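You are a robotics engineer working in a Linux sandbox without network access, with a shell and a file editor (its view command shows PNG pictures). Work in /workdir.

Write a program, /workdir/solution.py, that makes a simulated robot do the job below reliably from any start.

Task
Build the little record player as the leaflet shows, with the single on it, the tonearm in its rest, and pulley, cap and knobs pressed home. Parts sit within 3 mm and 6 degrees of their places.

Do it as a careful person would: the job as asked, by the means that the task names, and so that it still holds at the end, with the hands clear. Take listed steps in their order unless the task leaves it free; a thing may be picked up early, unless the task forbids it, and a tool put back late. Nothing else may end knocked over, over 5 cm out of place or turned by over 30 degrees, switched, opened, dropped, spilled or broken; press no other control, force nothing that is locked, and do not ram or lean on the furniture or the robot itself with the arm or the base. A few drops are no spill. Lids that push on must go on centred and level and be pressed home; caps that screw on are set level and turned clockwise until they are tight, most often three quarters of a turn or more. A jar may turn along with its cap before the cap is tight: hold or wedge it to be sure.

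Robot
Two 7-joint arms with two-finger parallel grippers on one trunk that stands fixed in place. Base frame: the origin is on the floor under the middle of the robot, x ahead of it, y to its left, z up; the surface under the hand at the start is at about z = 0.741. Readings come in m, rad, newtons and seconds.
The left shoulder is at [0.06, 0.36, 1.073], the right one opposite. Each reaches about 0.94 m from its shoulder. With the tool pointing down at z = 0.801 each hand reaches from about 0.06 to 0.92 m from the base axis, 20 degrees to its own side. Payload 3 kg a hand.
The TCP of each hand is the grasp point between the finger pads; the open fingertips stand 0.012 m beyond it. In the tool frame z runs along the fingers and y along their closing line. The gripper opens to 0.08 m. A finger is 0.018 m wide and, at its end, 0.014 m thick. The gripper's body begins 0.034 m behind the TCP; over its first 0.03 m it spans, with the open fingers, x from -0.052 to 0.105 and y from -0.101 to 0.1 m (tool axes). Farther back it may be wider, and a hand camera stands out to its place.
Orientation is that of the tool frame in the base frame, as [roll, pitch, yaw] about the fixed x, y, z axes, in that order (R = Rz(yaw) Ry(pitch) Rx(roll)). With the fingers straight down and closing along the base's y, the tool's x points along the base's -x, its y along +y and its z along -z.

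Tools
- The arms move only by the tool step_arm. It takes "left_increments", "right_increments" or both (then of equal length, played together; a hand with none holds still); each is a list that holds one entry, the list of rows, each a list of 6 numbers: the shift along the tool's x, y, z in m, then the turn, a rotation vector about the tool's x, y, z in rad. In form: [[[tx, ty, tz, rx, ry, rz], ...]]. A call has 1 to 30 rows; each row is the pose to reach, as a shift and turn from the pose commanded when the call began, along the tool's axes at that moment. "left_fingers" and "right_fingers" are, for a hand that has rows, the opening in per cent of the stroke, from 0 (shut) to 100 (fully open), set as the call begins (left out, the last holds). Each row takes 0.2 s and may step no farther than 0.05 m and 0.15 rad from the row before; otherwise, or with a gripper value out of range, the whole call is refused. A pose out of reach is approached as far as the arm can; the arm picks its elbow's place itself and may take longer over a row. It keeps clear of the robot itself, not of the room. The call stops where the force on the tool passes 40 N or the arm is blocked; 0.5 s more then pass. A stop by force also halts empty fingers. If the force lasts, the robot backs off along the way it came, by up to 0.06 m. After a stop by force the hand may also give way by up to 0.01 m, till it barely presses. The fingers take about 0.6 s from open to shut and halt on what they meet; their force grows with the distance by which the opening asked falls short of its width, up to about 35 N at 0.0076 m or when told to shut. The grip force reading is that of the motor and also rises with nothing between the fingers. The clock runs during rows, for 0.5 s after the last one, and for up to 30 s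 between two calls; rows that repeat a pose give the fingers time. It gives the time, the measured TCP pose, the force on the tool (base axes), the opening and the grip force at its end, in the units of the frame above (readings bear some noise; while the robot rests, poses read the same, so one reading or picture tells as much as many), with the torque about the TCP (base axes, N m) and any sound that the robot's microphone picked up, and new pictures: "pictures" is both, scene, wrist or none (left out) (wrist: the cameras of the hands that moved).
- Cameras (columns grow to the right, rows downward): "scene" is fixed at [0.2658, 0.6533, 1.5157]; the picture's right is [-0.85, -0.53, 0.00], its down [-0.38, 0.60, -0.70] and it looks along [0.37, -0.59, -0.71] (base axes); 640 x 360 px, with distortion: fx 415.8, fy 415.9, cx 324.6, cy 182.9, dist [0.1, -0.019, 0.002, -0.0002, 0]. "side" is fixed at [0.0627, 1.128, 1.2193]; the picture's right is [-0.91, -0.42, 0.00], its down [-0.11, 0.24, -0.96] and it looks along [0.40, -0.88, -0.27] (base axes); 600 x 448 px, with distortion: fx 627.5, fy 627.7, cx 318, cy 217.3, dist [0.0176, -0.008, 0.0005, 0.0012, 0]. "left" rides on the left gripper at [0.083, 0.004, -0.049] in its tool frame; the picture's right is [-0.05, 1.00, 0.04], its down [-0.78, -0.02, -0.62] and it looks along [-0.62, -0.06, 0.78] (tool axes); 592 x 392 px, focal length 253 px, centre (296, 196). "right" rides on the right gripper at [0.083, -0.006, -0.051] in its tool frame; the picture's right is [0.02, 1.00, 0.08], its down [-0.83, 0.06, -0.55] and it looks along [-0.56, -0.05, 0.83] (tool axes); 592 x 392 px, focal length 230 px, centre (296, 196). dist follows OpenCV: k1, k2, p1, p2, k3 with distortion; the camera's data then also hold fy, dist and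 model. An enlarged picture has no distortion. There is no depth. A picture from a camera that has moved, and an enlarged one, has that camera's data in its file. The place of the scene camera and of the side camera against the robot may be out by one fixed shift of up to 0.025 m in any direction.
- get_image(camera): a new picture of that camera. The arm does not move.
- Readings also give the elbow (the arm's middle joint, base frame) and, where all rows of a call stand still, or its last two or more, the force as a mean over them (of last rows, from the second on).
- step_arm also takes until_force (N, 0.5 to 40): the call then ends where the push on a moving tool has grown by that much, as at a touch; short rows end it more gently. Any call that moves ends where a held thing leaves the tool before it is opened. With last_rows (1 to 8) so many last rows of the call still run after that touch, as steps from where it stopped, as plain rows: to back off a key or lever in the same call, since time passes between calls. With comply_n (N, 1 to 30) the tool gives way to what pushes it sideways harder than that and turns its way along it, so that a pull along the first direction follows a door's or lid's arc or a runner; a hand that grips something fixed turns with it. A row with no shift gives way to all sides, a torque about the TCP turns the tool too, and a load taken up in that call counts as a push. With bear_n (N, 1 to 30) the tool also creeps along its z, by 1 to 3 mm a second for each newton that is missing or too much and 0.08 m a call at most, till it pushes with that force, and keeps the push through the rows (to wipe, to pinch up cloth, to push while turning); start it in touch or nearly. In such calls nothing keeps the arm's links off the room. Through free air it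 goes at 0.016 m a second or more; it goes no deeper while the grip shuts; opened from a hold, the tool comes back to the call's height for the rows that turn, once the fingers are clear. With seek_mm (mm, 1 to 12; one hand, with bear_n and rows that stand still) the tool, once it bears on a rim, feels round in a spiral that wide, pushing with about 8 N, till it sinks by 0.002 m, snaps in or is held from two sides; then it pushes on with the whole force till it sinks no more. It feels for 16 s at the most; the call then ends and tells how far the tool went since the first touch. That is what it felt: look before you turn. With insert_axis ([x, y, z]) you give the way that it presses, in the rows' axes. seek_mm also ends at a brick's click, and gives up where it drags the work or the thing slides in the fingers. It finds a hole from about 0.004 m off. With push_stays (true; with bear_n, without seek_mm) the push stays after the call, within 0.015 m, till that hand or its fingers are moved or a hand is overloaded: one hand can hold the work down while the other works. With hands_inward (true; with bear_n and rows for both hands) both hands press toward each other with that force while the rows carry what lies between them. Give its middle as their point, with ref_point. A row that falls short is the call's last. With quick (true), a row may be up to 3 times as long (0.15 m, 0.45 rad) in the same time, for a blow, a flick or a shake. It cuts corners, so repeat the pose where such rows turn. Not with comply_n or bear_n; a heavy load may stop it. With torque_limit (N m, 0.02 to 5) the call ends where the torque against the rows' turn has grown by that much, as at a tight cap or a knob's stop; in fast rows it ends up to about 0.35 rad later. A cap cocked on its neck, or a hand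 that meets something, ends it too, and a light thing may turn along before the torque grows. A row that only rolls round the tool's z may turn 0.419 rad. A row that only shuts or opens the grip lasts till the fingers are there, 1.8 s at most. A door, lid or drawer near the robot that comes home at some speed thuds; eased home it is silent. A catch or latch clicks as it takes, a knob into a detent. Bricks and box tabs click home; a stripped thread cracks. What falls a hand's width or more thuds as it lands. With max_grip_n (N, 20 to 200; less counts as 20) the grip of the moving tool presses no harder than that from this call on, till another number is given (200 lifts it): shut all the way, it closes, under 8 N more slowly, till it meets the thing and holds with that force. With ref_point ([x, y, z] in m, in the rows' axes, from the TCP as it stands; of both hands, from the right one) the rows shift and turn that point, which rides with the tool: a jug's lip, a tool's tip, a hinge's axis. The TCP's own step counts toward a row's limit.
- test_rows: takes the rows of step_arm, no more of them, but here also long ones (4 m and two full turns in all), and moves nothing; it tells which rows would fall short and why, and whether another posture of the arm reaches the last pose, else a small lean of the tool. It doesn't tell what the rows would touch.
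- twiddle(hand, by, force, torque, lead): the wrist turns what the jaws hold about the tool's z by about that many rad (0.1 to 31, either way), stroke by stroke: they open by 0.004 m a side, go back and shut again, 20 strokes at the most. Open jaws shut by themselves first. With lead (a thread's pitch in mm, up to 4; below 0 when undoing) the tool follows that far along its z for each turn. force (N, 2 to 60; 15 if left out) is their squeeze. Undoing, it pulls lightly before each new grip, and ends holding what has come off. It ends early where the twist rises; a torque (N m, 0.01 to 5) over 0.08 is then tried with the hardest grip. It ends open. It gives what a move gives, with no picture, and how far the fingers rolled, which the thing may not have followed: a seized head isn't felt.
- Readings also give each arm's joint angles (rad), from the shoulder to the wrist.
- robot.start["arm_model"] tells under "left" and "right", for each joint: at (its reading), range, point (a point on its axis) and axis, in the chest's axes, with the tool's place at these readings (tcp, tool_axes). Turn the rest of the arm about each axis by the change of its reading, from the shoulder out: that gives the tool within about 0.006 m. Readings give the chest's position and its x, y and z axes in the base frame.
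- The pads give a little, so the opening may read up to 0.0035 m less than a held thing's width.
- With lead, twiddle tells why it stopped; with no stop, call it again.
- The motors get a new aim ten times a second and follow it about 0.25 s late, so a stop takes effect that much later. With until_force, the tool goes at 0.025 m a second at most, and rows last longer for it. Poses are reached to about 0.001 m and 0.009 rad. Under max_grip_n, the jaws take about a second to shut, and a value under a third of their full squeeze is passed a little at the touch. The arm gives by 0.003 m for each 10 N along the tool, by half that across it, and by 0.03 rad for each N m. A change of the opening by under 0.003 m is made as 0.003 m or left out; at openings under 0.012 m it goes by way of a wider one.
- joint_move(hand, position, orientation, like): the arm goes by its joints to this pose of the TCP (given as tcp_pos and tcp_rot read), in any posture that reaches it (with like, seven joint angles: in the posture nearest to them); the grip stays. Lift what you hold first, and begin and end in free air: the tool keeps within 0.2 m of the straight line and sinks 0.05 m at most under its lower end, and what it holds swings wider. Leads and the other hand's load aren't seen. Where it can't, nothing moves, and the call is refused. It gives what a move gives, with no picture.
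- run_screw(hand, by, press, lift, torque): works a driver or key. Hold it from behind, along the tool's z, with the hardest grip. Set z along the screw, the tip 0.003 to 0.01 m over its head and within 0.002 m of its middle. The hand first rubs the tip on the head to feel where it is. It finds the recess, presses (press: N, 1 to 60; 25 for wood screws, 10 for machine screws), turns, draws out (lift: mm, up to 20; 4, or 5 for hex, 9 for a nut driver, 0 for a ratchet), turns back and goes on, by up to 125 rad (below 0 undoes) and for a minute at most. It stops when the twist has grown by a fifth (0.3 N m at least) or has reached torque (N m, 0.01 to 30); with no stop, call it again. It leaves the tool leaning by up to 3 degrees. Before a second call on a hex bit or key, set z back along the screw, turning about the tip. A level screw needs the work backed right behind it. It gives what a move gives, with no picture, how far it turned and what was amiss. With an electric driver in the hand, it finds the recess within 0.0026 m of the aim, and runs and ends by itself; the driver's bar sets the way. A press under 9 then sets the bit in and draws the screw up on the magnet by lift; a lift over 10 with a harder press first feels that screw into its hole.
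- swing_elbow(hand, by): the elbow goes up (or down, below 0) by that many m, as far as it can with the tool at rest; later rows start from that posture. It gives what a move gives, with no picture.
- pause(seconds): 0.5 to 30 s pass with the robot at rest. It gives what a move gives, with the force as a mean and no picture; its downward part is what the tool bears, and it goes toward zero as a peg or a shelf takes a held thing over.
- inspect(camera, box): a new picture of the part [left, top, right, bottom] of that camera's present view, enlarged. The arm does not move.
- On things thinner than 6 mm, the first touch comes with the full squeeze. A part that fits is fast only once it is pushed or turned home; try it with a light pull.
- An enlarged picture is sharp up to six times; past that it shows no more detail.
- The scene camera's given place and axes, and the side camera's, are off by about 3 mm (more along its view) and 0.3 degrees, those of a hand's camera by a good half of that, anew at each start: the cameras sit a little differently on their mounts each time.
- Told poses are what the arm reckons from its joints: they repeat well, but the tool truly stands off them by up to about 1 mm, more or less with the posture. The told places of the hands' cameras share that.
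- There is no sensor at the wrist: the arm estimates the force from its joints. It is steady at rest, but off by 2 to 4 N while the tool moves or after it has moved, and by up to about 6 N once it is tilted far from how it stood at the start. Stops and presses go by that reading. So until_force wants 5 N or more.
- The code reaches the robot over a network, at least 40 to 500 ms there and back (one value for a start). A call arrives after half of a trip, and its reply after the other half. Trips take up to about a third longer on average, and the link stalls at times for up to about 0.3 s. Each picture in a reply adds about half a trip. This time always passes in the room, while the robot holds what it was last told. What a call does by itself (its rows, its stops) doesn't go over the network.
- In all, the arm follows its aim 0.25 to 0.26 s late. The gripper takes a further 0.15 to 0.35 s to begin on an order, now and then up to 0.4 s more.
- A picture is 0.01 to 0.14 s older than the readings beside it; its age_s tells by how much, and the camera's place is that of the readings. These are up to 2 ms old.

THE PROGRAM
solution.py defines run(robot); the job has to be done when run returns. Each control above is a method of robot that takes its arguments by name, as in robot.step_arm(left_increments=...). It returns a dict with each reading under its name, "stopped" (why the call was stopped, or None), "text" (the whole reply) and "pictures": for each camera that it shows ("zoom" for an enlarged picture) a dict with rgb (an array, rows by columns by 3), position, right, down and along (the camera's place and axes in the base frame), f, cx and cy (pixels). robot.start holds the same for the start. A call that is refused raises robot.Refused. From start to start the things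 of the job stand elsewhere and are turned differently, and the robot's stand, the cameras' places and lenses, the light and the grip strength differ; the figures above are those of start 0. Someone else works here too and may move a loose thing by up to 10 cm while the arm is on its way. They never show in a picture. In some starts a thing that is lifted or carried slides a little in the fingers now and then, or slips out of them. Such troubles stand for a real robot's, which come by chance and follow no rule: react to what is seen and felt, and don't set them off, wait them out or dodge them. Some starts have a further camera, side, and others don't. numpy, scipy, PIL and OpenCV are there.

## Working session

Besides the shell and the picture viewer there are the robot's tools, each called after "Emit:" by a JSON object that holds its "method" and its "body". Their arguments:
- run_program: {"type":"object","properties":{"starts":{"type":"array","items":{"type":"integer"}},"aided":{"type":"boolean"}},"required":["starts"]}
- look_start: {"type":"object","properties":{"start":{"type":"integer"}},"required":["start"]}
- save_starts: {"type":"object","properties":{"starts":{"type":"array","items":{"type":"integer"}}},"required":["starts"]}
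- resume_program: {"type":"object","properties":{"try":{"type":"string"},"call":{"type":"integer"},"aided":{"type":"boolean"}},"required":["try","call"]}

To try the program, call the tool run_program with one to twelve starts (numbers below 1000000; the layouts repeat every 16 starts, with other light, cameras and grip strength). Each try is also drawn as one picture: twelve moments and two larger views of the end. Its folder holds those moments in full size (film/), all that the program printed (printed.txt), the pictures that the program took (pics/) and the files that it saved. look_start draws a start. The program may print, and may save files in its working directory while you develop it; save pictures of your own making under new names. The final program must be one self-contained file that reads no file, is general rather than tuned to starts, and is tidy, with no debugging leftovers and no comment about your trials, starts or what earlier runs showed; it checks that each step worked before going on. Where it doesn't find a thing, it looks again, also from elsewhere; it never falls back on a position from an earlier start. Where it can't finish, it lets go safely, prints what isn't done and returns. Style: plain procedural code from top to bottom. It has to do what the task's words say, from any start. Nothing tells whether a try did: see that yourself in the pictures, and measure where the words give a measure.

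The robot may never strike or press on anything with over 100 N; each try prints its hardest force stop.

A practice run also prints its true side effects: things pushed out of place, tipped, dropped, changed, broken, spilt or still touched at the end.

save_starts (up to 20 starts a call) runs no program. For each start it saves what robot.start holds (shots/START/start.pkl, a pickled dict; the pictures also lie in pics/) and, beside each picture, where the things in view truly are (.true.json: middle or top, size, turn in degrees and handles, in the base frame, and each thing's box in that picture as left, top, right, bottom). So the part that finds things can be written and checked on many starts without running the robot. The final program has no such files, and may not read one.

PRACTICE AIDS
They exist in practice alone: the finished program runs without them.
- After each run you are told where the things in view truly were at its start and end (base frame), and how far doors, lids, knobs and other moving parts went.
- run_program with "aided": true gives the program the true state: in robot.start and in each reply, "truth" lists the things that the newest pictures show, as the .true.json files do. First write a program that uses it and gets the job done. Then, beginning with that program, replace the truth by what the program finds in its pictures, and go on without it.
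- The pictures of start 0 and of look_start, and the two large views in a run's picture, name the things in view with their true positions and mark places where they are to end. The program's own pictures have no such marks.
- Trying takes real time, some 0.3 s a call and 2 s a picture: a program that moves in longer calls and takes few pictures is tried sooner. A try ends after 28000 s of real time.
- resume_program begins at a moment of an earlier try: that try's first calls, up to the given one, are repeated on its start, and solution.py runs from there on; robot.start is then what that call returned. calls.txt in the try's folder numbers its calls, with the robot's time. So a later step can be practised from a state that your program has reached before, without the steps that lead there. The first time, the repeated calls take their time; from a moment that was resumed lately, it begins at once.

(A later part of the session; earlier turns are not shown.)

```bash
cd /workdir && sed -n 1480,1740p solution.py
```

```text
def carry(robot, hand, thing):
    """Takes a held part to its seat, or else to a spot where it can be gripped anew, and lets go of it."""
    spots, tries = free_spots(thing, height_map(thing)), 0
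    for moves in range(12):
        if empty(hand) or overloaded():
            break
        measure_grip(robot, hand, thing)
        may_seat = tries < 3 and moves < 9
        cost, goal, seated = destination(thing, hand, tool(hand), thing['grip'], room(thing), spots, may_seat)
        above = shifted(goal, (rise_of(thing) + 0.014 if seated else 0.019) * UP)
        if cost > 100:
            break
        if not near(tool(hand), above, 0.012, 0.15):
            travel(robot, hand, above)
            continue
        if not seated:
            thing['stopovers'] += 1
            lower(robot, hand, goal, np.arange(0.012, 0.002, -0.003))
            break
        tries, on_plinth = tries + 1, relative(the('plinth')['pose'], goal)
        spiral = 1 if thing['kind'] == 'weight' else 2 + tries
        if not plinth_in_place(robot, hand, thing):
            refind_plinth(robot, hand)
        elif insert(robot, hand, the('plinth')['pose'] @ on_plinth, rise_of(thing), spiral):
            thing['pose'] = frame(seat_of(thing)[:3, 3], (tool(hand) @ thing['grip'])[:3, :3])
            release(robot, hand)
            return
    put_down(robot, hand, thing)


def put_down(robot, hand, thing):
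    """Lets go of a part as low as the hand can bring it; one that has fallen is expected down there, too."""
    heights, pose = height_map(thing), tool(hand) @ thing['grip']
    gap = -sunk(heights, extent({**thing, 'pose': pose}))
    thing['pose'] = shifted(pose, -max(gap, 0) * UP)
    gap = min(gap, 0.0015 - sunk(heights, placed(tool(hand), hand_points(opening(hand) + 0.009))))
    if gap > 0 and not empty(hand):
        lower(robot, hand, aim(hand), -np.r_[np.arange(0, gap, 0.003), gap + 0.0005])
    release(robot, hand)


def press(robot, thing, force):
    """Presses a part down with the shut fingertips; tells whether it took that force."""
    maps, points = room(thing), hand_points(0)
    top, sink = placed(thing['pose'], -sizes(thing)[3] * UP), (thing['pose'] - seat_of(thing))[2, 3] * UP
    goals = [frame(top, pointing(yaw, lean)) @ frame([0.005 * np.sign(lean), 0, -0.012])
             for yaw in circling(24) for lean in (-0.3, -0.15, 0, 0.15, 0.3)]
    _, hand, goal = min(((strain(hand, goal) + 0.2 * abs(heading(goal)) + apart(tool(hand), goal) + 12 * leaning(goal)
                          + crowding(maps, placed(goal, points) - sink), hand, goal)
                         for hand in SIDES for goal in goals), key=first)
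    if not travel(robot, hand, shifted(goal, 0.05 * UP)):
        return False
    set_fingers(robot, hand, 0)
    follow(robot, hand, [shifted(goal, 0.004 * UP)], step=0.015)
    pressed = not follow(robot, hand, [shifted(goal, -0.02 * UP)], step=0.00125, until_force=force)
    follow(robot, hand, [shifted(aim(hand), 0.05 * UP)], step=0.015)
    return pressed


# ---------------------------------------------------------------- moving the single while its hole is filled

# The way of the single's rim as it is tipped over the peg and pushed on till it leans on the stand: rise and push.
PRISE = np.array([(0, 1), (6, 1.2), (12, 1.5), (17.5, 4.2), (23, 7), (40, 24), (40, 32), (28, 58)]) / 1000


def pegged(thing):
    """Whether the single still sits on its stand, whose peg fills its hole."""
    stand = the('board')['pose'] @ frame(WORLD['scale'] * np.array([290, 55, 36]))
    return thing['kind'] == 'single' and apart(thing['pose'], stand) < 0.02 and tilt(thing['pose']) < 0.12


def prising(thing, angle, facing, rise, push):
    """The tool pose whose outer pad has raised the single's rim and pushed it in, the inner tip clear of the peg."""
    scale, width, depth = WORLD['scale'], sizes(thing)[0] + 0.004, 0.015
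    out = np.sqrt((117.4 * scale) ** 2 - rise ** 2) - 30 * scale - push
    roll = np.arcsin(max(6 * scale + 0.001 + depth - rise, 0) / width)
    rim = frame(thing['pose'][:3, 3], yawed(angle)) @ frame([0, out, rise], turn([-roll, 0, 0]))
    return rim @ frame(axes=pointing(np.pi * (facing < 0))) @ frame([0, -facing * width / 2, depth - 0.012])


def slid(thing, angle, push=0.06, rise=-0.004, slope=0.33):
    """The single's pose when it has been pushed from this side, by default all the way."""
    return frame(thing['pose'][:3, 3], yawed(angle)) @ frame([0, -push, rise], turn([slope, 0, 0]))


def slide_cost(thing, angle, maps):
    """A cost for what the single would meet, or for the board that it would leave, if pushed from this side."""
    disc = WORLD['scale'] * np.vstack([radius * around(72) for radius in (52, 64, 76, 87.4)])
    points = np.vstack([placed(pose, disc) for pose in (slid(thing, angle, 0.025, 0.002, 0.41), slid(thing, angle))])
    points = points[np.linalg.norm(points - thing['pose'][:3, 3], axis=1) > 0.045]
    meets = [sunk(heights, points) > 0 for heights in maps]
    overhangs = height_at(maps[0], points).min() < the('board')['pose'][2, 3] - 0.005
    return np.dot(meets, [8, 2, 1]) + 300 * max(sunk(maps[0], points), 0) + 1.5 * overhangs


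def prise(robot, thing):
    """Tips the single up by its rim and pushes it over the peg, so that its hole is free for a finger."""
    maps, width, before, ways = room(thing), sizes(thing)[0] + 0.004, thing['pose'], []
    for hand, angle, facing in itertools.product(SIDES, circling(36), (1, -1)):
        poses = [prising(thing, angle, facing, *point) for point in [(0, -0.005), *PRISE]]
        cost = strain(hand, *poses, shifted(poses[0], 0.04 * UP)) + 0.1 * abs(heading(poses[0]))
        cost += max(crowding(maps, placed(pose, hand_points(width)) + 0.002 * UP) for pose in poses)
        cost += slide_cost(thing, angle, maps) + 3 * sum(apart(poses[0], other) < 0.03 for other in thing['tried'])
        ways.append((cost, hand, angle, facing))
    _, hand, angle, facing = min(ways)
    start = prising(thing, angle, facing, 0, -0.005)
    thing['tried'].append(start)
    if not travel(robot, hand, shifted(start, 0.04 * UP)) or not unmoved(robot, hand, thing):
        return
    thing['pose'] = before
    set_fingers(robot, hand, width)
    if lower(robot, hand, start, np.linspace(0.035, 0, 8)) < 0.002:
        follow(robot, hand, [prising(thing, angle, facing, 0, 0.005)], step=0.0005, until_force=5)
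        touch = (start - tool(hand))[:3, 3] @ yawed(angle)[:, 1] - 0.005
        path = [prising(thing, angle, facing, rise, touch + push) for rise, push in PRISE]
        if follow(robot, hand, path, step=0.002, until_force=20):
            thing['pose'] = slid(thing, angle)
    release(robot, hand)


def nudge(robot, thing):
    """Pushes the single by its rim, with the sides of both fingers, till its hole slips over the adaptor."""
    seat, maps, ways = seat_of(thing), room(thing), []
    offset = (thing['pose'] - seat)[:3, 3] * [1, 1, 0]
    centre = np.r_[seat[:2, 3], extent(thing)[:, 2].min() + 0.0025]
    for swing, width, facing, lean in itertools.product(np.linspace(-0.4, 0.4, 9), (0.08, 0.05, 0.02), (1, -1),
                                                        (-0.3, 0, 0.3)):
        yaw = np.arctan2(offset[1], offset[0]) + swing
        rim = centre + yawed(yaw)[:, 0] * np.sqrt((87.4 * WORLD['scale']) ** 2 - (width / 2) ** 2)
        goal = frame(rim, pointing(yaw + np.pi * (facing < 0), lean)) @ frame([-0.01 * facing, 0, -0.006])
        start = shifted(goal, offset + 0.005 * yawed(yaw)[:, 0])
        cost = max(crowding(maps, placed(pose, hand_points(width))) for pose in (start, goal))
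        cost += 3 * abs(swing) + 3 * abs(lean) - 20 * width
        ways += [(cost + strain(hand, goal, shifted(start, 0.04 * UP)), hand, start, goal, width) for hand in SIDES]
    cost, hand, start, goal, width = min(ways, key=first)
    if cost < 50 and travel(robot, hand, shifted(start, 0.04 * UP)):
        set_fingers(robot, hand, width)
        if lower(robot, hand, start, np.linspace(0.035, 0, 8)) < 0.003:
            follow(robot, hand, [goal], step=0.001, until_force=7)
        back = shifted(start, (tool(hand) - start)[2, 3] * UP)
        follow(robot, hand, [back, shifted(back, 0.04 * UP)], step=0.012)


# ---------------------------------------------------------------- the job

def misplacement(robot, thing):
    """How far a part that has just been seen is from its seat: sideways, in height, and by what angle."""
    pose = thing['pose']
    if 0.002 < apart(pose, seat_of(thing)) < 0.015:
        plinth_in_place(robot, min(SIDES, key=lambda hand: apart(tool(hand), pose)), thing)
    seat, fold = seat_of(thing), {'tonearm': 1, 'rest': 2}.get(thing['kind'])
    twist = abs(wrapped(fold * (heading(pose) - heading(seat)))) / fold if fold else 0
    return apart(seat, pose), (pose - seat)[2, 3], max(tilt(pose), twist)


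def mount(robot, thing):
    """Brings a part into its seat, looking after every move; tells whether it was seen there."""
    kind, presses, doubts = thing['kind'], 0, 0
    WORLD['snapped'] = False
    for _ in range(12):
        if doubts > 2 or not locate(robot, thing, doubts):
            return False
        aside, above, angle = misplacement(robot, thing)
        on_pin = aside < 0.004 and angle < (0.06 if kind == 'tonearm' else 0.1) and above < 0.012
        if on_pin and kind in PRESSED and presses < 2 and not WORLD['snapped']:
            presses += press(robot, thing, 30 + 5 * presses)
        elif on_pin and above < 0.003 + 0.002 * WORLD['snapped']:
            return True
        elif pegged(thing):
            prise(robot, thing)
        elif kind == 'single' and aside < 0.016 + 0.01 * doubts:
            nudge(robot, thing)
        else:
            way, presses = choose_grip(thing) or choose_grip(thing, (-0.012, -0.006, 0.006, 0.012)), 0
            doubts += way is None
            if way and take(robot, thing, *way):
                carry(robot, way[0], thing)
    return False


def straighten(robot, thing):
    """Pinches a part that leans in its seat from both sides of where it ought to stand."""
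    cost, hand, goal, width = min(grips({**thing, 'pose': seat_of(thing)}, room(thing)), key=first, default=(100,) * 4)
    if cost < 40 and travel(robot, hand, shifted(goal, 0.05 * UP)):
        set_fingers(robot, hand, width + 0.012)
        if lower(robot, hand, goal, np.linspace(0.03, 0, 8)) < 0.003:
            set_fingers(robot, hand, 0)
        release(robot, hand)


def review(robot):
    """Looks again at the parts that later steps may have shifted, and stands the rest upright if it leans."""
    for thing in map(the, ('single', 'rest', 'tonearm')):
        for attempt in range(3):
            found = examine(robot, seat_of(thing), [thing['kind']], attempt, thing)
            aside, above, angle = misplacement(robot, {**thing, **found}) if found else (np.inf,) * 3
            thing['mounted'] = max(aside, above) < 0.003 and angle < 0.07
            if thing['mounted']:
                break
            if thing['kind'] == 'rest' and attempt < 2:
                straighten(robot, thing)


def begin(robot):
    start = robot.start
    WORLD.clear()
    WORLD.update(now=start, scale=0.00096, table=0.741, things=[], misses=[], blanks=[], held=None, snapped=False,
                 camera={}, shoulder={}, calm=dict.fromkeys(SIDES, 0))
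    WORLD['aim'] = {hand: tool(hand) for hand in SIDES}
    for hand in SIDES:
        picture = start['pictures'][hand]
        WORLD['shoulder'][hand] = np.add(start['chest position'], start['arm_model'][hand]['point'][1])
        WORLD['camera'][hand] = {'mount': relative(tool(hand), camera_pose(picture)), 'correction': np.eye(4),
                                 'f': picture['f'], 'centre': np.array([picture['cx'], picture['cy']]),
                                 'size': np.array(picture['rgb'].shape[1::-1])}


def loose(kind):
    return [thing for thing in WORLD['things'] if thing['kind'] == kind and not thing.get('mounted')]


def build(robot):
    """Goes through the leaflet's steps, up to the first one that fails."""
    if not find_bench(robot):
        return
    for attempt in range(2):
        if missing():
            search_table(robot, attempt)
    for kind, seat in STEPS:
        for attempt in range(3):
            if not loose(kind):
                search_table(robot, attempt)
        if not loose(kind):
            return
        thing = max(loose(kind), key=lambda thing: thing['pose'][1, 3])
        thing.update(seat=seat, tried=[], stopovers=0)
        thing['mounted'] = mount(robot, thing)
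        if not thing['mounted']:
            return
    review(robot)


def run(robot):
    begin(robot)
    try:
        build(robot)
    except robot.Refused as refusal:
        print(f'The robot refused a call: {refusal}')
        if WORLD['held']:
            put_down(robot, WORLD['held']['hand'], WORLD['held'])
    for hand in SIDES:
        travel(robot, hand, parked(hand), alone=False)
    taken = [(thing['kind'], thing['seat']) for thing in WORLD['things'] if thing.get('mounted')]
    undone = [kind for kind, seat in STEPS if (kind, seat) not in taken]
    if undone:
        print('Not done, these parts are not in their seats:', ', '.join(undone))
    else:
        print('The record player is built.')
```

Emit:
{"method": "run_program", "body": {"starts": [112,113,114,115,116,117,118,119,120,121,122,123]}}

```text
start 112: the program ran to its end; ended at 1108 s after 562 calls; force stops 0; side effects: none; picture: runs/030_start112/film.png
truly, at the start (base frame, m): record player plinth middle [0.624, -0.043, 0.797], turned -90.0 degrees; idler wheel middle [0.466, 0.268, 0.755], turned 49.0 degrees; white bearing ring middle [0.456, 0.204, 0.754], turned -23.0 degrees; spoked platter middle [0.644, 0.223, 0.758], turned 167.0 degrees; yellow single adaptor middle [0.47, 0.152, 0.757], turned -76.0 degrees; vinyl single middle [0.642, -0.3, 0.785], turned -104.0 degrees; arm pillar middle [0.441, -0.213, 0.765], turned -116.0 degrees; red arm rest middle [0.417, -0.446, 0.76], turned -120.0 degrees; tonearm middle [0.471, -0.009, 0.773], turned -180.0 degrees; brass counterweight middle [0.484, 0.308, 0.757], turned -11.0 degrees; motor pulley middle [0.588, -0.38, 0.757], turned 40.0 degrees; steel pivot cap middle [0.589, -0.223, 0.758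], turned -4.0 degrees; cream knob middle [0.423, -0.276, 0.749], turned 144.0 degrees; cream knob middle [0.453, -0.373, 0.758], turned -7.0 degrees; record player project board middle [0.589, -0.029, 0.765], turned -90.0 degrees
truly, at the end (base frame, m): record player plinth middle [0.624, -0.044, 0.797], turned -89.0 degrees; idler wheel middle [0.691, -0.072, 0.806], turned 50.0 degrees; white bearing ring middle [0.623, -0.006, 0.797], turned -23.0 degrees; spoked platter middle [0.623, -0.006, 0.808], turned 165.0 degrees; yellow single adaptor middle [0.623, -0.006, 0.822], turned -70.0 degrees; vinyl single middle [0.622, -0.006, 0.817], turned -94.0 degrees; arm pillar middle [0.686, -0.142, 0.807], turned -116.0 degrees; red arm rest middle [0.601, -0.143, 0.812], turned -89.0 degrees; tonearm middle [0.633, -0.147, 0.831], turned -90.0 degrees; brass counterweight middle [0.717, -0.142, 0.837], turned -10.0 degrees; motor pulley middle [0.694, -0.094, 0.806], turned 112.0 degrees; steel pivot cap middle [0.686, -0.142, 0.842], turned 31.0 degrees; cream knob middle [0.542, 0.069, 0.804], turned 126.0 degrees; cream knob middle [0.543, -0.093, 0.804], turned 12.0 degrees
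The record player is built.

start 113: the program ran to its end; ended at 1040 s after 550 calls; force stops 0; side effects: none; picture: runs/030_start113/film.png
truly, at the start (base frame, m): record player plinth middle [0.621, 0.137, 0.803], turned -88.0 degrees; idler wheel middle [0.383, 0.359, 0.759], turned 90.0 degrees; white bearing ring middle [0.432, 0.46, 0.758], turned 5.0 degrees; spoked platter middle [0.547, 0.384, 0.761], turned -71.0 degrees; yellow single adaptor middle [0.46, 0.294, 0.76], turned 68.0 degrees; vinyl single middle [0.649, -0.159, 0.789], turned 104.0 degrees; arm pillar middle [0.462, -0.24, 0.768], turned -37.0 degrees; red arm rest middle [0.51, -0.207, 0.774], turned 22.0 degrees; tonearm middle [0.444, 0.13, 0.777], turned -174.0 degrees; brass counterweight middle [0.68, -0.26, 0.76], turned -10.0 degrees; motor pulley middle [0.383, 0.472, 0.76], turned 83.0 degrees; steel pivot cap middle [0.439, -0.145, 0.761], turned 81.0 degrees; cream knob middle [0.412, 0.055, 0.761], turned -104.0 degrees; cream knob middle [0.448, -0.096, 0.761], turned 106.0 degrees; record player leaflet middle [0.902, 0.318, 0.867], turned -85.0 degrees; record player project board middle [0.569, 0.121, 0.769], turned -84.0 degrees
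truly, at the end (base frame, m): record player plinth middle [0.621, 0.137, 0.803], turned -88.0 degrees; idler wheel middle [0.692, 0.109, 0.812], turned 92.0 degrees; white bearing ring middle [0.62, 0.177, 0.802], turned 5.0 degrees; spoked platter middle [0.619, 0.177, 0.814], turned -72.0 degrees; yellow single adaptor middle [0.62, 0.177, 0.828], turned 70.0 degrees; vinyl single middle [0.619, 0.177, 0.823], turned 89.0 degrees; arm pillar middle [0.689, 0.036, 0.813], turned -35.0 degrees; red arm rest middle [0.6, 0.033, 0.818], turned 92.0 degrees; tonearm middle [0.634, 0.03, 0.837], turned -88.0 degrees; brass counterweight middle [0.722, 0.037, 0.844], turned 142.0 degrees; motor pulley middle [0.697, 0.087, 0.811], turned -108.0 degrees; steel pivot cap middle [0.689, 0.036, 0.85], turned 85.0 degrees; cream knob middle [0.532, 0.253, 0.809], turned -117.0 degrees; cream knob middle [0.538, 0.083, 0.809], turned 123.0 degrees; purple band t-shirt middle [0.695, 0.732, 0.787], its own corners (two of the hem, then the upper outer ends) [[0.565, 0.719, 0.748], [0.7, 0.757, 0.745], [0.604, 0.6, 0.745], [0.61, 0.788, 0.745]], the middle of its top edge [0.825, 0.716, 0.749], 13% lying open
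The record player is built.

start 114: the program ran to its end; ended at 1032 s after 450 calls; force stops 0; side effects: none; picture: runs/030_start114/film.png
truly, at the start (base frame, m): record player plinth middle [0.684, 0.013, 0.794], turned -93.0 degrees; idler wheel middle [0.524, 0.276, 0.753], turned -35.0 degrees; white bearing ring middle [0.471, 0.184, 0.75], turned -127.0 degrees; spoked platter middle [0.672, 0.308, 0.756], turned -129.0 degrees; yellow single adaptor middle [0.503, 0.18, 0.755], turned 68.0 degrees; vinyl single middle [0.73, -0.241, 0.782], turned -51.0 degrees; arm pillar middle [0.483, -0.093, 0.753], turned -164.0 degrees; red arm rest middle [0.493, -0.132, 0.758], turned -177.0 degrees; tonearm middle [0.53, 0.025, 0.771], turned -173.0 degrees; brass counterweight middle [0.804, -0.132, 0.755], turned 80.0 degrees; motor pulley middle [0.612, 0.192, 0.755], turned 22.0 degrees; steel pivot cap middle [0.747, -0.335, 0.756], turned 128.0 degrees; cream knob middle [0.529, -0.21, 0.756], turned -38.0 degrees; cream knob middle [0.554, -0.175, 0.756], turned 46.0 degrees; record player project board middle [0.647, 0.019, 0.763], turned -83.0 degrees
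truly, at the end (base frame, m): record player plinth middle [0.684, 0.013, 0.794], turned -93.0 degrees; idler wheel middle [0.749, -0.019, 0.803], turned -38.0 degrees; white bearing ring middle [0.686, 0.05, 0.794], turned 172.0 degrees; spoked platter middle [0.686, 0.05, 0.805], turned -125.0 degrees; yellow single adaptor middle [0.686, 0.05, 0.818], turned 64.0 degrees; vinyl single middle [0.686, 0.05, 0.813], turned 10.0 degrees; arm pillar middle [0.739, -0.087, 0.804], turned -168.0 degrees; red arm rest middle [0.655, -0.083, 0.809], turned -93.0 degrees; tonearm middle [0.561, 0.02, 0.762], turned 93.0 degrees; brass counterweight middle [0.804, -0.132, 0.755], turned 80.0 degrees; motor pulley middle [0.75, -0.04, 0.803], turned 77.0 degrees; steel pivot cap middle [0.747, -0.335, 0.756], turned 128.0 degrees; cream knob middle [0.529, -0.21, 0.756], turned -38.0 degrees; cream knob middle [0.554, -0.175, 0.756], turned 46.0 degrees
Not done, these parts are not in their seats: tonearm, cap, weight, knob, knob

start 115: the program ran to its end; ended at 1079 s after 572 calls; force stops 0; side effects: wj amp nut1 tipped; picture: runs/030_start115/film.png
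truly, at the start (base frame, m): record player plinth middle [0.641, 0.001, 0.802], turned -105.0 degrees; idler wheel middle [0.546, 0.286, 0.758], turned -37.0 degrees; white bearing ring middle [0.722, 0.35, 0.757], turned -9.0 degrees; spoked platter middle [0.716, 0.235, 0.761], turned -87.0 degrees; yellow single adaptor middle [0.536, 0.206, 0.76], turned -128.0 degrees; vinyl single middle [0.637, -0.296, 0.789], turned 102.0 degrees; arm pillar middle [0.595, -0.441, 0.754], turned 172.0 degrees; red arm rest middle [0.456, -0.102, 0.773], turned 109.0 degrees; tonearm middle [0.495, 0.026, 0.777], turned 174.0 degrees; brass counterweight middle [0.443, -0.285, 0.76], turned -72.0 degrees; motor pulley middle [0.585, 0.348, 0.76], turned -152.0 degrees; steel pivot cap middle [0.508, -0.208, 0.761], turned 178.0 degrees; cream knob middle [0.516, -0.167, 0.761], turned 145.0 degrees; cream knob middle [0.43, -0.322, 0.761], turned 136.0 degrees; record player project board middle [0.614, -0.007, 0.769], turned -96.0 degrees; record player leaflet middle [0.985, 0.127, 0.871], turned -78.0 degrees
truly, at the end (base frame, m): record player plinth middle [0.641, 0.001, 0.802], turned -105.0 degrees; idler wheel middle [0.701, -0.046, 0.811], turned -37.0 degrees; white bearing ring middle [0.651, 0.039, 0.801], turned -10.0 degrees; spoked platter middle [0.652, 0.039, 0.813], turned -90.0 degrees; yellow single adaptor middle [0.651, 0.039, 0.827], turned -128.0 degrees; vinyl single middle [0.65, 0.039, 0.822], turned 101.0 degrees; arm pillar middle [0.676, -0.114, 0.812], turned -108.0 degrees; red arm rest middle [0.591, -0.091, 0.817], turned 74.0 degrees; tonearm middle [0.622, -0.105, 0.836], turned -106.0 degrees; brass counterweight middle [0.707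, -0.123, 0.843], turned -105.0 degrees; motor pulley middle [0.698, -0.069, 0.811], turned -78.0 degrees; steel pivot cap middle [0.676, -0.114, 0.849], turned -137.0 degrees; cream knob middle [0.59, 0.136, 0.808], turned 85.0 degrees; cream knob middle [0.547, -0.026, 0.808], turned 166.0 degrees
The record player is built.

start 116: the program ran to its end; ended at 1115 s after 606 calls; force stops 0; side effects: none; picture: runs/030_start116/film.png
truly, at the start (base frame, m): record player plinth middle [0.671, 0.003, 0.803], turned -91.0 degrees; idler wheel middle [0.486, -0.018, 0.76], turned 64.0 degrees; white bearing ring middle [0.549, 0.206, 0.759], turned -160.0 degrees; spoked platter middle [0.68, 0.324, 0.763], turned 178.0 degrees; yellow single adaptor middle [0.512, 0.187, 0.762], turned -34.0 degrees; vinyl single middle [0.678, -0.28, 0.79], turned -83.0 degrees; arm pillar middle [0.559, -0.219, 0.77], turned -138.0 degrees; red arm rest middle [0.458, -0.171, 0.765], turned 129.0 degrees; tonearm middle [0.509, 0.017, 0.778], turned 179.0 degrees; brass counterweight middle [0.63, -0.174, 0.762], turned 42.0 degrees; motor pulley middle [0.569, 0.302, 0.762], turned -12.0 degrees; steel pivot cap middle [0.554, -0.308, 0.763], turned 154.0 degrees; cream knob middle [0.495, -0.159, 0.763], turned -79.0 degrees; cream knob middle [0.609, -0.385, 0.763], turned -66.0 degrees; record player project board middle [0.627, -0.004, 0.77], turned -91.0 degrees; record player leaflet middle [1.004, 0.052, 0.875], turned -90.0 degrees
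truly, at the end (base frame, m): record player plinth middle [0.673, 0.004, 0.803], turned -92.0 degrees; idler wheel middle [0.74, -0.027, 0.812], turned 152.0 degrees; white bearing ring middle [0.674, 0.042, 0.802], turned -162.0 degrees; spoked platter middle [0.674, 0.042, 0.814], turned 179.0 degrees; yellow single adaptor middle [0.674, 0.042, 0.827], turned -35.0 degrees; vinyl single middle [0.675, 0.043, 0.822], turned -91.0 degrees; arm pillar middle [0.732, -0.097, 0.813], turned -141.0 degrees; red arm rest middle [0.646, -0.095, 0.818], turned 88.0 degrees; tonearm middle [0.679, -0.1, 0.836], turned -92.0 degrees; brass counterweight middle [0.764, -0.098, 0.843], turned 88.0 degrees; motor pulley middle [0.742, -0.049, 0.811], turned 178.0 degrees; steel pivot cap middle [0.732, -0.097, 0.848], turned 153.0 degrees; cream knob middle [0.594, 0.12, 0.809], turned -82.0 degrees; cream knob middle [0.59, -0.043, 0.809], turned -66.0 degrees
The record player is built.

start 117: the program ran to its end; ended at 1109 s after 545 calls; force stops 0; side effects: none; picture: runs/030_start117/film.png
truly, at the start (base frame, m): record player plinth middle [0.623, -0.198, 0.799], turned -103.0 degrees; idler wheel middle [0.511, 0.19, 0.756], turned -27.0 degrees; white bearing ring middle [0.574, 0.058, 0.755], turned 167.0 degrees; spoked platter middle [0.704, 0.137, 0.759], turned 52.0 degrees; yellow single adaptor middle [0.471, 0.025, 0.757], turned 136.0 degrees; vinyl single middle [0.604, -0.449, 0.786], turned -91.0 degrees; arm pillar middle [0.384, -0.356, 0.756], turned -13.0 degrees; red arm rest middle [0.384, -0.42, 0.761], turned -42.0 degrees; tonearm middle [0.462, -0.135, 0.774], turned 175.0 degrees; brass counterweight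 middle [0.378, -0.505, 0.748], turned -140.0 degrees; motor pulley middle [0.479, 0.208, 0.758], turned -91.0 degrees; steel pivot cap middle [0.417, -0.48, 0.759], turned 148.0 degrees; cream knob middle [0.526, -0.574, 0.749], turned 145.0 degrees; cream knob middle [0.41, -0.45, 0.759], turned 164.0 degrees; record player project board middle [0.58, -0.166, 0.766], turned -95.0 degrees
truly, at the end (base frame, m): record player plinth middle [0.623, -0.198, 0.799], turned -103.0 degrees; idler wheel middle [0.684, -0.243, 0.808], turned -24.0 degrees; white bearing ring middle [0.631, -0.161, 0.798], turned 170.0 degrees; spoked platter middle [0.632, -0.161, 0.809], turned 48.0 degrees; yellow single adaptor middle [0.632, -0.161, 0.823], turned 141.0 degrees; vinyl single middle [0.631, -0.161, 0.818], turned -98.0 degrees; arm pillar middle [0.662, -0.31, 0.808], turned -10.0 degrees; red arm rest middle [0.578, -0.291, 0.813], turned -102.0 degrees; tonearm middle [0.609, -0.303, 0.832], turned -103.0 degrees; brass counterweight middle [0.693, -0.318, 0.839], turned -140.0 degrees; motor pulley middle [0.682, -0.265, 0.807], turned -117.0 degrees; steel pivot cap middle [0.662, -0.31, 0.844], turned -178.0 degrees; cream knob middle [0.532, -0.229, 0.805], turned 148.0 degrees; cream knob middle [0.568, -0.068, 0.805], turned 151.0 degrees; folded purple t-shirt middle [0.691, 0.728, 0.771], turned -94.0 degrees
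The record player is built.

start 118: the program ran to its end; ended at 997 s after 543 calls; force stops 0; side effects: none; picture: runs/030_start118/film.png
truly, at the start (base frame, m): record player plinth middle [0.615, -0.036, 0.797], turned -80.0 degrees; idler wheel middle [0.47, 0.26, 0.753], turned 120.0 degrees; white bearing ring middle [0.568, 0.136, 0.752], turned -25.0 degrees; spoked platter middle [0.616, 0.292, 0.756], turned 129.0 degrees; yellow single adaptor middle [0.447, 0.119, 0.754], turned 141.0 degrees; vinyl single middle [0.666, -0.34, 0.784], turned 93.0 degrees; arm pillar middle [0.683, -0.217, 0.763], turned -175.0 degrees; red arm rest middle [0.416, -0.131, 0.758], turned -176.0 degrees; tonearm middle [0.461, -0.046, 0.772], turned -175.0 degrees; brass counterweight middle [0.466, -0.335, 0.755], turned 85.0 degrees; motor pulley middle [0.485, 0.159, 0.755], turned -167.0 degrees; steel pivot cap middle [0.491, -0.452, 0.756], turned 171.0 degrees; cream knob middle [0.691, -0.428, 0.756], turned -56.0 degrees; cream knob middle [0.607, -0.418, 0.756], turned 34.0 degrees; record player project board middle [0.587, -0.056, 0.763], turned -85.0 degrees; record player leaflet middle [0.919, 0.065, 0.865], turned -84.0 degrees
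truly, at the end (base frame, m): record player plinth middle [0.616, -0.036, 0.797], turned -80.0 degrees; idler wheel middle [0.691, -0.055, 0.806], turned 114.0 degrees; white bearing ring middle [0.609, 0.003, 0.796], turned -30.0 degrees; spoked platter middle [0.609, 0.003, 0.808], turned 133.0 degrees; yellow single adaptor middle [0.609, 0.003, 0.823], turned 138.0 degrees; vinyl single middle [0.609, 0.004, 0.817], turned 89.0 degrees; arm pillar middle [0.697, -0.128, 0.807], turned 179.0 degrees; red arm rest middle [0.609, -0.143, 0.813], turned -80.0 degrees; tonearm middle [0.643, -0.142, 0.832], turned -81.0 degrees; brass counterweight middle [0.73, -0.123, 0.839], turned 105.0 degrees; motor pulley middle [0.698, -0.077, 0.806], turned 75.0 degrees; steel pivot cap middle [0.697, -0.128, 0.845], turned 166.0 degrees; cream knob middle [0.54, -0.102, 0.804], turned -47.0 degrees; cream knob middle [0.511, 0.067, 0.804], turned 49.0 degrees; purple band t-shirt middle [0.718, 0.554, 0.781], its own corners (two of the hem, then the upper outer ends) [[0.587, 0.542, 0.742], [0.723, 0.579, 0.739], [0.626, 0.422, 0.739], [0.633, 0.61, 0.739]], the middle of its top edge [0.848, 0.537, 0.743], 13% lying open; folded purple t-shirt middle [0.532, 0.843, 0.767], turned -84.0 degrees
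The record player is built.

start 119: the program ran to its end; ended at 1045 s after 556 calls; force stops 0; side effects: none; picture: runs/030_start119/film.png
truly, at the start (base frame, m): record player plinth middle [0.62, 0.08, 0.787], turned -101.0 degrees; idler wheel middle [0.533, 0.351, 0.746], turned 115.0 degrees; white bearing ring middle [0.517, 0.426, 0.745], turned 20.0 degrees; spoked platter middle [0.679, 0.304, 0.749], turned 175.0 degrees; yellow single adaptor middle [0.48, 0.249, 0.747], turned -95.0 degrees; vinyl single middle [0.631, -0.211, 0.775], turned 74.0 degrees; arm pillar middle [0.72, -0.181, 0.755], turned 78.0 degrees; red arm rest middle [0.421, -0.069, 0.751], turned -162.0 degrees; tonearm middle [0.476, 0.084, 0.763], turned 177.0 degrees; brass counterweight middle [0.495, -0.114, 0.748], turned -123.0 degrees; motor pulley middle [0.657, -0.11, 0.748], turned -118.0 degrees; steel pivot cap middle [0.545, 0.399, 0.749], turned -22.0 degrees; cream knob middle [0.564, -0.118, 0.749], turned -78.0 degrees; cream knob middle [0.484, -0.178, 0.749], turned 92.0 degrees; record player project board middle [0.591, 0.059, 0.756], turned -93.0 degrees; duster middle [0.756, -0.502, 0.747], its own corners [[0.699, -0.48, 0.744], [0.702, -0.562, 0.732], [0.839, -0.439, 0.732], [0.789, -0.366, 0.734]], 32% lying open
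truly, at the end (base frame, m): record player plinth middle [0.62, 0.081, 0.787], turned -101.0 degrees; idler wheel middle [0.679, 0.04, 0.796], turned 119.0 degrees; white bearing ring middle [0.627, 0.118, 0.787], turned 24.0 degrees; spoked platter middle [0.626, 0.117, 0.798], turned 169.0 degrees; yellow single adaptor middle [0.626, 0.117, 0.811], turned -89.0 degrees; vinyl single middle [0.626, 0.118, 0.806], turned 69.0 degrees; arm pillar middle [0.661, -0.026, 0.797], turned 80.0 degrees; red arm rest middle [0.579, -0.011, 0.802], turned -100.0 degrees; tonearm middle [0.609, -0.022, 0.82], turned -100.0 degrees; brass counterweight middle [0.692, -0.032, 0.826], turned -58.0 degrees; motor pulley middle [0.678, 0.018, 0.796], turned 137.0 degrees; steel pivot cap middle [0.661, -0.026, 0.832], turned -19.0 degrees; cream knob middle [0.561, 0.205, 0.793], turned -85.0 degrees; cream knob middle [0.532, 0.048, 0.793], turned 95.0 degrees
The record player is built.

start 120: the program ran to its end; ended at 1450 s after 605 calls; force stops 0; side effects: none; picture: runs/030_start120/film.png
truly, at the start (base frame, m): record player plinth middle [0.589, -0.021, 0.805], turned -101.0 degrees; idler wheel middle [0.681, 0.153, 0.764], turned -10.0 degrees; white bearing ring middle [0.407, 0.113, 0.763], turned -6.0 degrees; spoked platter middle [0.571, 0.284, 0.767], turned 179.0 degrees; yellow single adaptor middle [0.43, 0.149, 0.765], turned -67.0 degrees; vinyl single middle [0.597, -0.297, 0.793], turned 94.0 degrees; arm pillar middle [0.442, -0.196, 0.773], turned -38.0 degrees; red arm rest middle [0.36, -0.179, 0.769], turned 116.0 degrees; tonearm middle [0.426, -0.005, 0.782], turned -180.0 degrees; brass counterweight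 middle [0.491, -0.201, 0.766], turned -83.0 degrees; motor pulley middle [0.547, -0.406, 0.766], turned 30.0 degrees; steel pivot cap middle [0.395, -0.388, 0.767], turned 15.0 degrees; cream knob middle [0.662, -0.213, 0.767], turned 129.0 degrees; cream knob middle [0.4, 0.315, 0.767], turned -32.0 degrees; record player leaflet middle [0.86, 0.145, 0.883], turned -81.0 degrees; record player project board middle [0.543, -0.024, 0.774], turned -90.0 degrees
truly, at the end (base frame, m): record player plinth middle [0.589, -0.021, 0.805], turned -101.0 degrees; idler wheel middle [0.649, -0.063, 0.814], turned 7.0 degrees; white bearing ring middle [0.597, 0.016, 0.805], turned -2.0 degrees; spoked platter middle [0.596, 0.016, 0.816], turned -177.0 degrees; yellow single adaptor middle [0.596, 0.015, 0.83], turned -64.0 degrees; vinyl single middle [0.596, 0.015, 0.825], turned 119.0 degrees; arm pillar middle [0.629, -0.13, 0.815], turned -34.0 degrees; red arm rest middle [0.546, -0.113, 0.82], turned 78.0 degrees; tonearm middle [0.577, -0.124, 0.838], turned -102.0 degrees; brass counterweight middle [0.659, -0.137, 0.845], turned 9.0 degrees; motor pulley middle [0.647, -0.085, 0.814], turned -87.0 degrees; steel pivot cap middle [0.629, -0.13, 0.85], turned 18.0 degrees; cream knob middle [0.5, -0.053, 0.812], turned 114.0 degrees; cream knob middle [0.532, 0.105, 0.812], turned -56.0 degrees; purple band t-shirt middle [0.728, 0.556, 0.793], its own corners (two of the hem, then the upper outer ends) [[0.597, 0.558, 0.754], [0.736, 0.581, 0.751], [0.624, 0.435, 0.751], [0.65, 0.621, 0.751]], the middle of its top edge [0.856, 0.526, 0.755], 13% lying open; duster middle [0.706, -0.598, 0.765], its own corners [[0.648, -0.577, 0.762], [0.653, -0.659, 0.75],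 [0.787, -0.533, 0.75], [0.736, -0.461, 0.752]], 32% lying open
The record player is built.

start 121: the program ran to its end; ended at 1175 s after 600 calls; force stops 0; side effects: none; picture: runs/030_start121/film.png
truly, at the start (base frame, m): record player plinth middle [0.638, 0.037, 0.798], turned -95.0 degrees; idler wheel middle [0.494, 0.302, 0.756], turned 17.0 degrees; white bearing ring middle [0.429, 0.215, 0.755], turned 147.0 degrees; spoked platter middle [0.629, 0.303, 0.759], turned -136.0 degrees; yellow single adaptor middle [0.482, 0.164, 0.758], turned 17.0 degrees; vinyl single middle [0.689, -0.246, 0.785], turned 113.0 degrees; arm pillar middle [0.548, -0.353, 0.765], turned 43.0 degrees; red arm rest middle [0.495, -0.255, 0.77], turned -87.0 degrees; tonearm middle [0.485, 0.022, 0.774], turned -173.0 degrees; brass counterweight middle [0.645, -0.396, 0.749], turned 50.0 degrees; motor pulley middle [0.645, 0.196, 0.758], turned -148.0 degrees; steel pivot cap middle [0.482, -0.327, 0.75], turned 66.0 degrees; cream knob middle [0.482, -0.116, 0.759], turned 95.0 degrees; cream knob middle [0.596, -0.212, 0.759], turned -126.0 degrees; record player project board middle [0.604, 0.016, 0.766], turned -83.0 degrees; record player leaflet middle [0.921, 0.161, 0.88], turned -96.0 degrees
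truly, at the end (base frame, m): record player plinth middle [0.638, 0.035, 0.798], turned -95.0 degrees; idler wheel middle [0.702, 0.0, 0.807], turned 12.0 degrees; white bearing ring middle [0.641, 0.073, 0.797], turned 141.0 degrees; spoked platter middle [0.641, 0.073, 0.808], turned -141.0 degrees; yellow single adaptor middle [0.641, 0.072, 0.822], turned 14.0 degrees; vinyl single middle [0.641, 0.072, 0.817], turned 150.0 degrees; arm pillar middle [0.689, -0.068, 0.807], turned 37.0 degrees; red arm rest middle [0.605, -0.06, 0.812], turned -95.0 degrees; tonearm middle [0.637, -0.067, 0.831], turned -95.0 degrees; brass counterweight middle [0.721, -0.071, 0.837], turned 45.0 degrees; motor pulley middle [0.702, -0.021, 0.806], turned 107.0 degrees; steel pivot cap middle [0.689, -0.068, 0.842], turned 62.0 degrees; cream knob middle [0.568, 0.154, 0.804], turned 87.0 degrees; cream knob middle [0.553, -0.006, 0.804], turned -116.0 degrees; purple band t-shirt middle [0.717, 0.629, 0.786], its own corners (two of the hem, then the upper outer ends) [[0.587, 0.614, 0.747], [0.722, 0.655, 0.744], [0.63, 0.496, 0.743], [0.631, 0.684, 0.743]], the middle of its top edge [0.848, 0.616, 0.747], 13% lying open
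The record player is built.

start 122: the program ran to its end; ended at 1388 s after 589 calls; force stops 0; side effects: none; picture: runs/030_start122/film.png
truly, at the start (base frame, m): record player plinth middle [0.538, -0.177, 0.796], turned -108.0 degrees; idler wheel middle [0.387, 0.218, 0.753], turned 64.0 degrees; white bearing ring middle [0.406, 0.071, 0.753], turned 14.0 degrees; spoked platter middle [0.539, 0.101, 0.757], turned 90.0 degrees; yellow single adaptor middle [0.429, 0.012, 0.756], turned 95.0 degrees; vinyl single middle [0.536, -0.434, 0.783], turned -94.0 degrees; arm pillar middle [0.376, -0.519, 0.764], turned -162.0 degrees; red arm rest middle [0.317, -0.334, 0.759], turned -134.0 degrees; tonearm middle [0.394, -0.128, 0.772], turned 174.0 degrees; brass counterweight middle [0.416, -0.565, 0.747], turned 22.0 degrees; motor pulley middle [0.44, 0.218, 0.756], turned 30.0 degrees; steel pivot cap middle [0.622, -0.405, 0.757], turned -57.0 degrees; cream knob middle [0.44, -0.436, 0.757], turned 114.0 degrees; cream knob middle [0.472, -0.551, 0.752], turned -44.0 degrees; record player project board middle [0.509, -0.159, 0.764], turned -96.0 degrees
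truly, at the end (base frame, m): record player plinth middle [0.538, -0.177, 0.796], turned -108.0 degrees; idler wheel middle [0.593, -0.226, 0.805], turned -19.0 degrees; white bearing ring middle [0.55, -0.141, 0.796], turned 10.0 degrees; spoked platter middle [0.55, -0.141, 0.807], turned 87.0 degrees; yellow single adaptor middle [0.55, -0.141, 0.82], turned 92.0 degrees; vinyl single middle [0.55, -0.141, 0.815], turned -103.0 degrees; arm pillar middle [0.565, -0.289, 0.806], turned -150.0 degrees; red arm rest middle [0.485, -0.262, 0.811], turned -109.0 degrees; tonearm middle [0.514, -0.277, 0.829], turned -109.0 degrees; brass counterweight middle [0.595, -0.299, 0.836], turned 58.0 degrees; motor pulley middle [0.588, -0.247, 0.805], turned -44.0 degrees; steel pivot cap middle [0.565, -0.289, 0.841], turned -61.0 degrees; cream knob middle [0.497, -0.045, 0.802], turned 99.0 degrees; cream knob middle [0.447, -0.197, 0.802], turned -68.0 degrees; folded purple t-shirt middle [0.623, 0.734, 0.77], turned -94.0 degrees; folded purple t-shirt middle [0.628, 0.727, 0.749], turned -97.0 degrees
The record player is built.

start 123: the program ran to its end; ended at 1075 s after 531 calls; force stops 0; side effects: none; picture: runs/030_start123/film.png
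truly, at the start (base frame, m): record player plinth middle [0.655, -0.022, 0.791], turned -93.0 degrees; idler wheel middle [0.477, 0.074, 0.747], turned 57.0 degrees; white bearing ring middle [0.477, 0.123, 0.746], turned 20.0 degrees; spoked platter middle [0.665, 0.296, 0.75], turned 88.0 degrees; yellow single adaptor middle [0.533, 0.167, 0.748], turned -82.0 degrees; vinyl single middle [0.678, -0.304, 0.777], turned 87.0 degrees; arm pillar middle [0.482, -0.115, 0.757], turned 68.0 degrees; red arm rest middle [0.448, -0.283, 0.752], turned -158.0 degrees; tonearm middle [0.511, 0.019, 0.764], turned -13.0 degrees; brass counterweight middle [0.573, -0.238, 0.749], turned -139.0 degrees; motor pulley middle [0.495, 0.268, 0.749], turned -39.0 degrees; steel pivot cap middle [0.522, -0.309, 0.75], turned 55.0 degrees; cream knob middle [0.475, -0.176, 0.75], turned -30.0 degrees; cream knob middle [0.77, -0.219, 0.75], turned 139.0 degrees; record player project board middle [0.629, -0.019, 0.757], turned -91.0 degrees
truly, at the end (base frame, m): record player plinth middle [0.654, -0.022, 0.791], turned -93.0 degrees; idler wheel middle [0.723, -0.057, 0.8], turned 144.0 degrees; white bearing ring middle [0.656, 0.017, 0.79], turned 18.0 degrees; spoked platter middle [0.656, 0.017, 0.802], turned 87.0 degrees; yellow single adaptor middle [0.656, 0.017, 0.816], turned -84.0 degrees; vinyl single middle [0.655, 0.017, 0.811], turned 99.0 degrees; arm pillar middle [0.713, -0.129, 0.801], turned 65.0 degrees; red arm rest middle [0.624, -0.125, 0.806], turned -93.0 degrees; tonearm middle [0.658, -0.131, 0.825], turned -93.0 degrees; brass counterweight middle [0.746, -0.131, 0.832], turned -142.0 degrees; motor pulley middle [0.725, -0.08, 0.8], turned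 113.0 degrees; steel pivot cap middle [0.713, -0.129, 0.838], turned 83.0 degrees; cream knob middle [0.575, 0.1, 0.797], turned -33.0 degrees; cream knob middle [0.567, -0.069, 0.797], turned 133.0 degrees
The record player is built.
```

```bash
cd /workdir && cp solution.py /tmp/sol_final2.py && ls runs/030_start114 runs/030_start114/film && ls runs/030_start114/pics | wc -l && cat dev/tr.sh && cat dev/lg.sh && tail -n 200 runs/030_start114/calls.txt | cut -c1-200 | head -120
```

```text
runs/030_start114:
calls.txt
film
film.png
pics
printed.txt
solution.py

runs/030_start114/film:
00_0s.png
01_41s.png
02_73s.png
03_123s.png
04_161s.png
05_251s.png
06_323s.png
07_448s.png
08_559s.png
09_767s.png
10_919s.png
11_1032s.png
318
#!/bin/bash
# tr.sh run from to : compact trace without moves
/workdir/dev/lg.sh $1 $2 $3 400 | grep -v -E "^#[0-9]+mv" | grep -v -E " (plinth|down to|calib)" | sed -E 's/(identify <[^>]*> [a-z]+[-0-9.]+)( [a-z]+[-0-9.]+)*/\1/; s/identify/id/; s/destination/dest/; s/before grip/pre/; s/([0-9]{3})\.[0-9]/\1/g' | cut -c1-${4:-120}
#!/bin/bash
# lg.sh run from to [width]
awk -v a=$2 -v b=$3 '{n=substr($1,2)+0; if(n>=a&&n<=b)print}' /workdir/runs/$1/log.txt | sed -e 's/ t[0-9]* / /' -e 's/: the force on the tool changed.*//' -e 's/TRUEERR/TE/' -e 's/    mv/mv/' | cut -c1-${4:-200}
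251 575.4 s step_arm
252 577.1 s step_arm
253 577.2 s inspect
254 579.2 s step_arm
255 579.3 s inspect
256 582.4 s step_arm
257 582.5 s inspect
258 584.5 s step_arm
259 587.0 s step_arm
260 588.6 s step_arm
261 590.1 s step_arm
262 590.2 s inspect
263 593.3 s step_arm
264 593.4 s inspect
265 593.5 s inspect
266 594.7 s step_arm
267 599.2 s step_arm
268 600.4 s step_arm
269 601.9 s step_arm
270 605.0 s step_arm
271 606.3 s step_arm
272 606.4 s inspect
273 608.4 s step_arm
274 608.5 s inspect
275 612.0 s step_arm
276 612.1 s inspect
277 614.9 s step_arm
278 614.9 s inspect
279 617.3 s step_arm
280 617.4 s inspect
281 619.2 s step_arm
282 621.7 s step_arm
283 623.2 s step_arm
284 624.8 s step_arm
285 625.0 s inspect
286 627.6 s step_arm
287 627.7 s inspect
288 627.9 s inspect
289 629.0 s step_arm
290 632.0 s step_arm
291 633.2 s step_arm
292 634.5 s step_arm
293 636.2 s step_arm
294 637.7 s step_arm
295 637.8 s inspect
296 640.0 s step_arm
297 640.1 s inspect
298 645.9 s step_arm
299 649.7 s step_arm
300 649.8 s inspect
301 651.8 s step_arm
302 651.9 s inspect
303 655.6 s step_arm
304 655.6 s inspect
305 657.1 s step_arm
306 659.2 s step_arm
307 663.8 s step_arm
308 670.0 s step_arm
309 673.3 s step_arm
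310 674.5 s step_arm
311 675.9 s step_arm
312 678.5 s step_arm
313 678.6 s inspect
314 680.7 s step_arm
315 680.7 s inspect
316 684.5 s step_arm
317 684.5 s inspect
318 685.6 s step_arm
319 687.8 s step_arm
320 689.2 s step_arm
321 690.8 s step_arm
322 690.9 s inspect
323 694.5 s step_arm
324 694.6 s inspect
325 694.8 s inspect
326 695.9 s step_arm
327 699.0 s step_arm
328 700.1 s step_arm
329 701.5 s step_arm
330 703.4 s step_arm
331 704.8 s step_arm
332 704.8 s inspect
333 706.9 s step_arm
334 706.9 s inspect
335 709.7 s step_arm
336 709.7 s inspect
337 711.8 s step_arm
338 711.9 s inspect
339 716.9 s step_arm
340 722.9 s step_arm
341 723.0 s inspect
342 725.4 s step_arm
343 728.3 s step_arm
344 729.9 s step_arm
345 731.4 s step_arm
346 731.6 s inspect
347 735.5 s step_arm
348 735.6 s inspect
349 735.7 s inspect
350 736.9 s step_arm
351 739.2 s step_arm
352 740.4 s step_arm
353 741.8 s step_arm
354 747.6 s step_arm
355 752.2 s step_arm
356 752.2 s inspect
357 754.3 s step_arm
358 754.3 s inspect
359 757.2 s step_arm
360 757.3 s inspect
361 759.4 s step_arm
362 759.4 s inspect
363 762.2 s step_arm
364 762.3 s inspect
365 764.7 s step_arm
366 767.4 s step_arm
367 769.0 s step_arm
368 770.5 s step_arm
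369 770.7 s inspect
370 773.6 s step_arm
```

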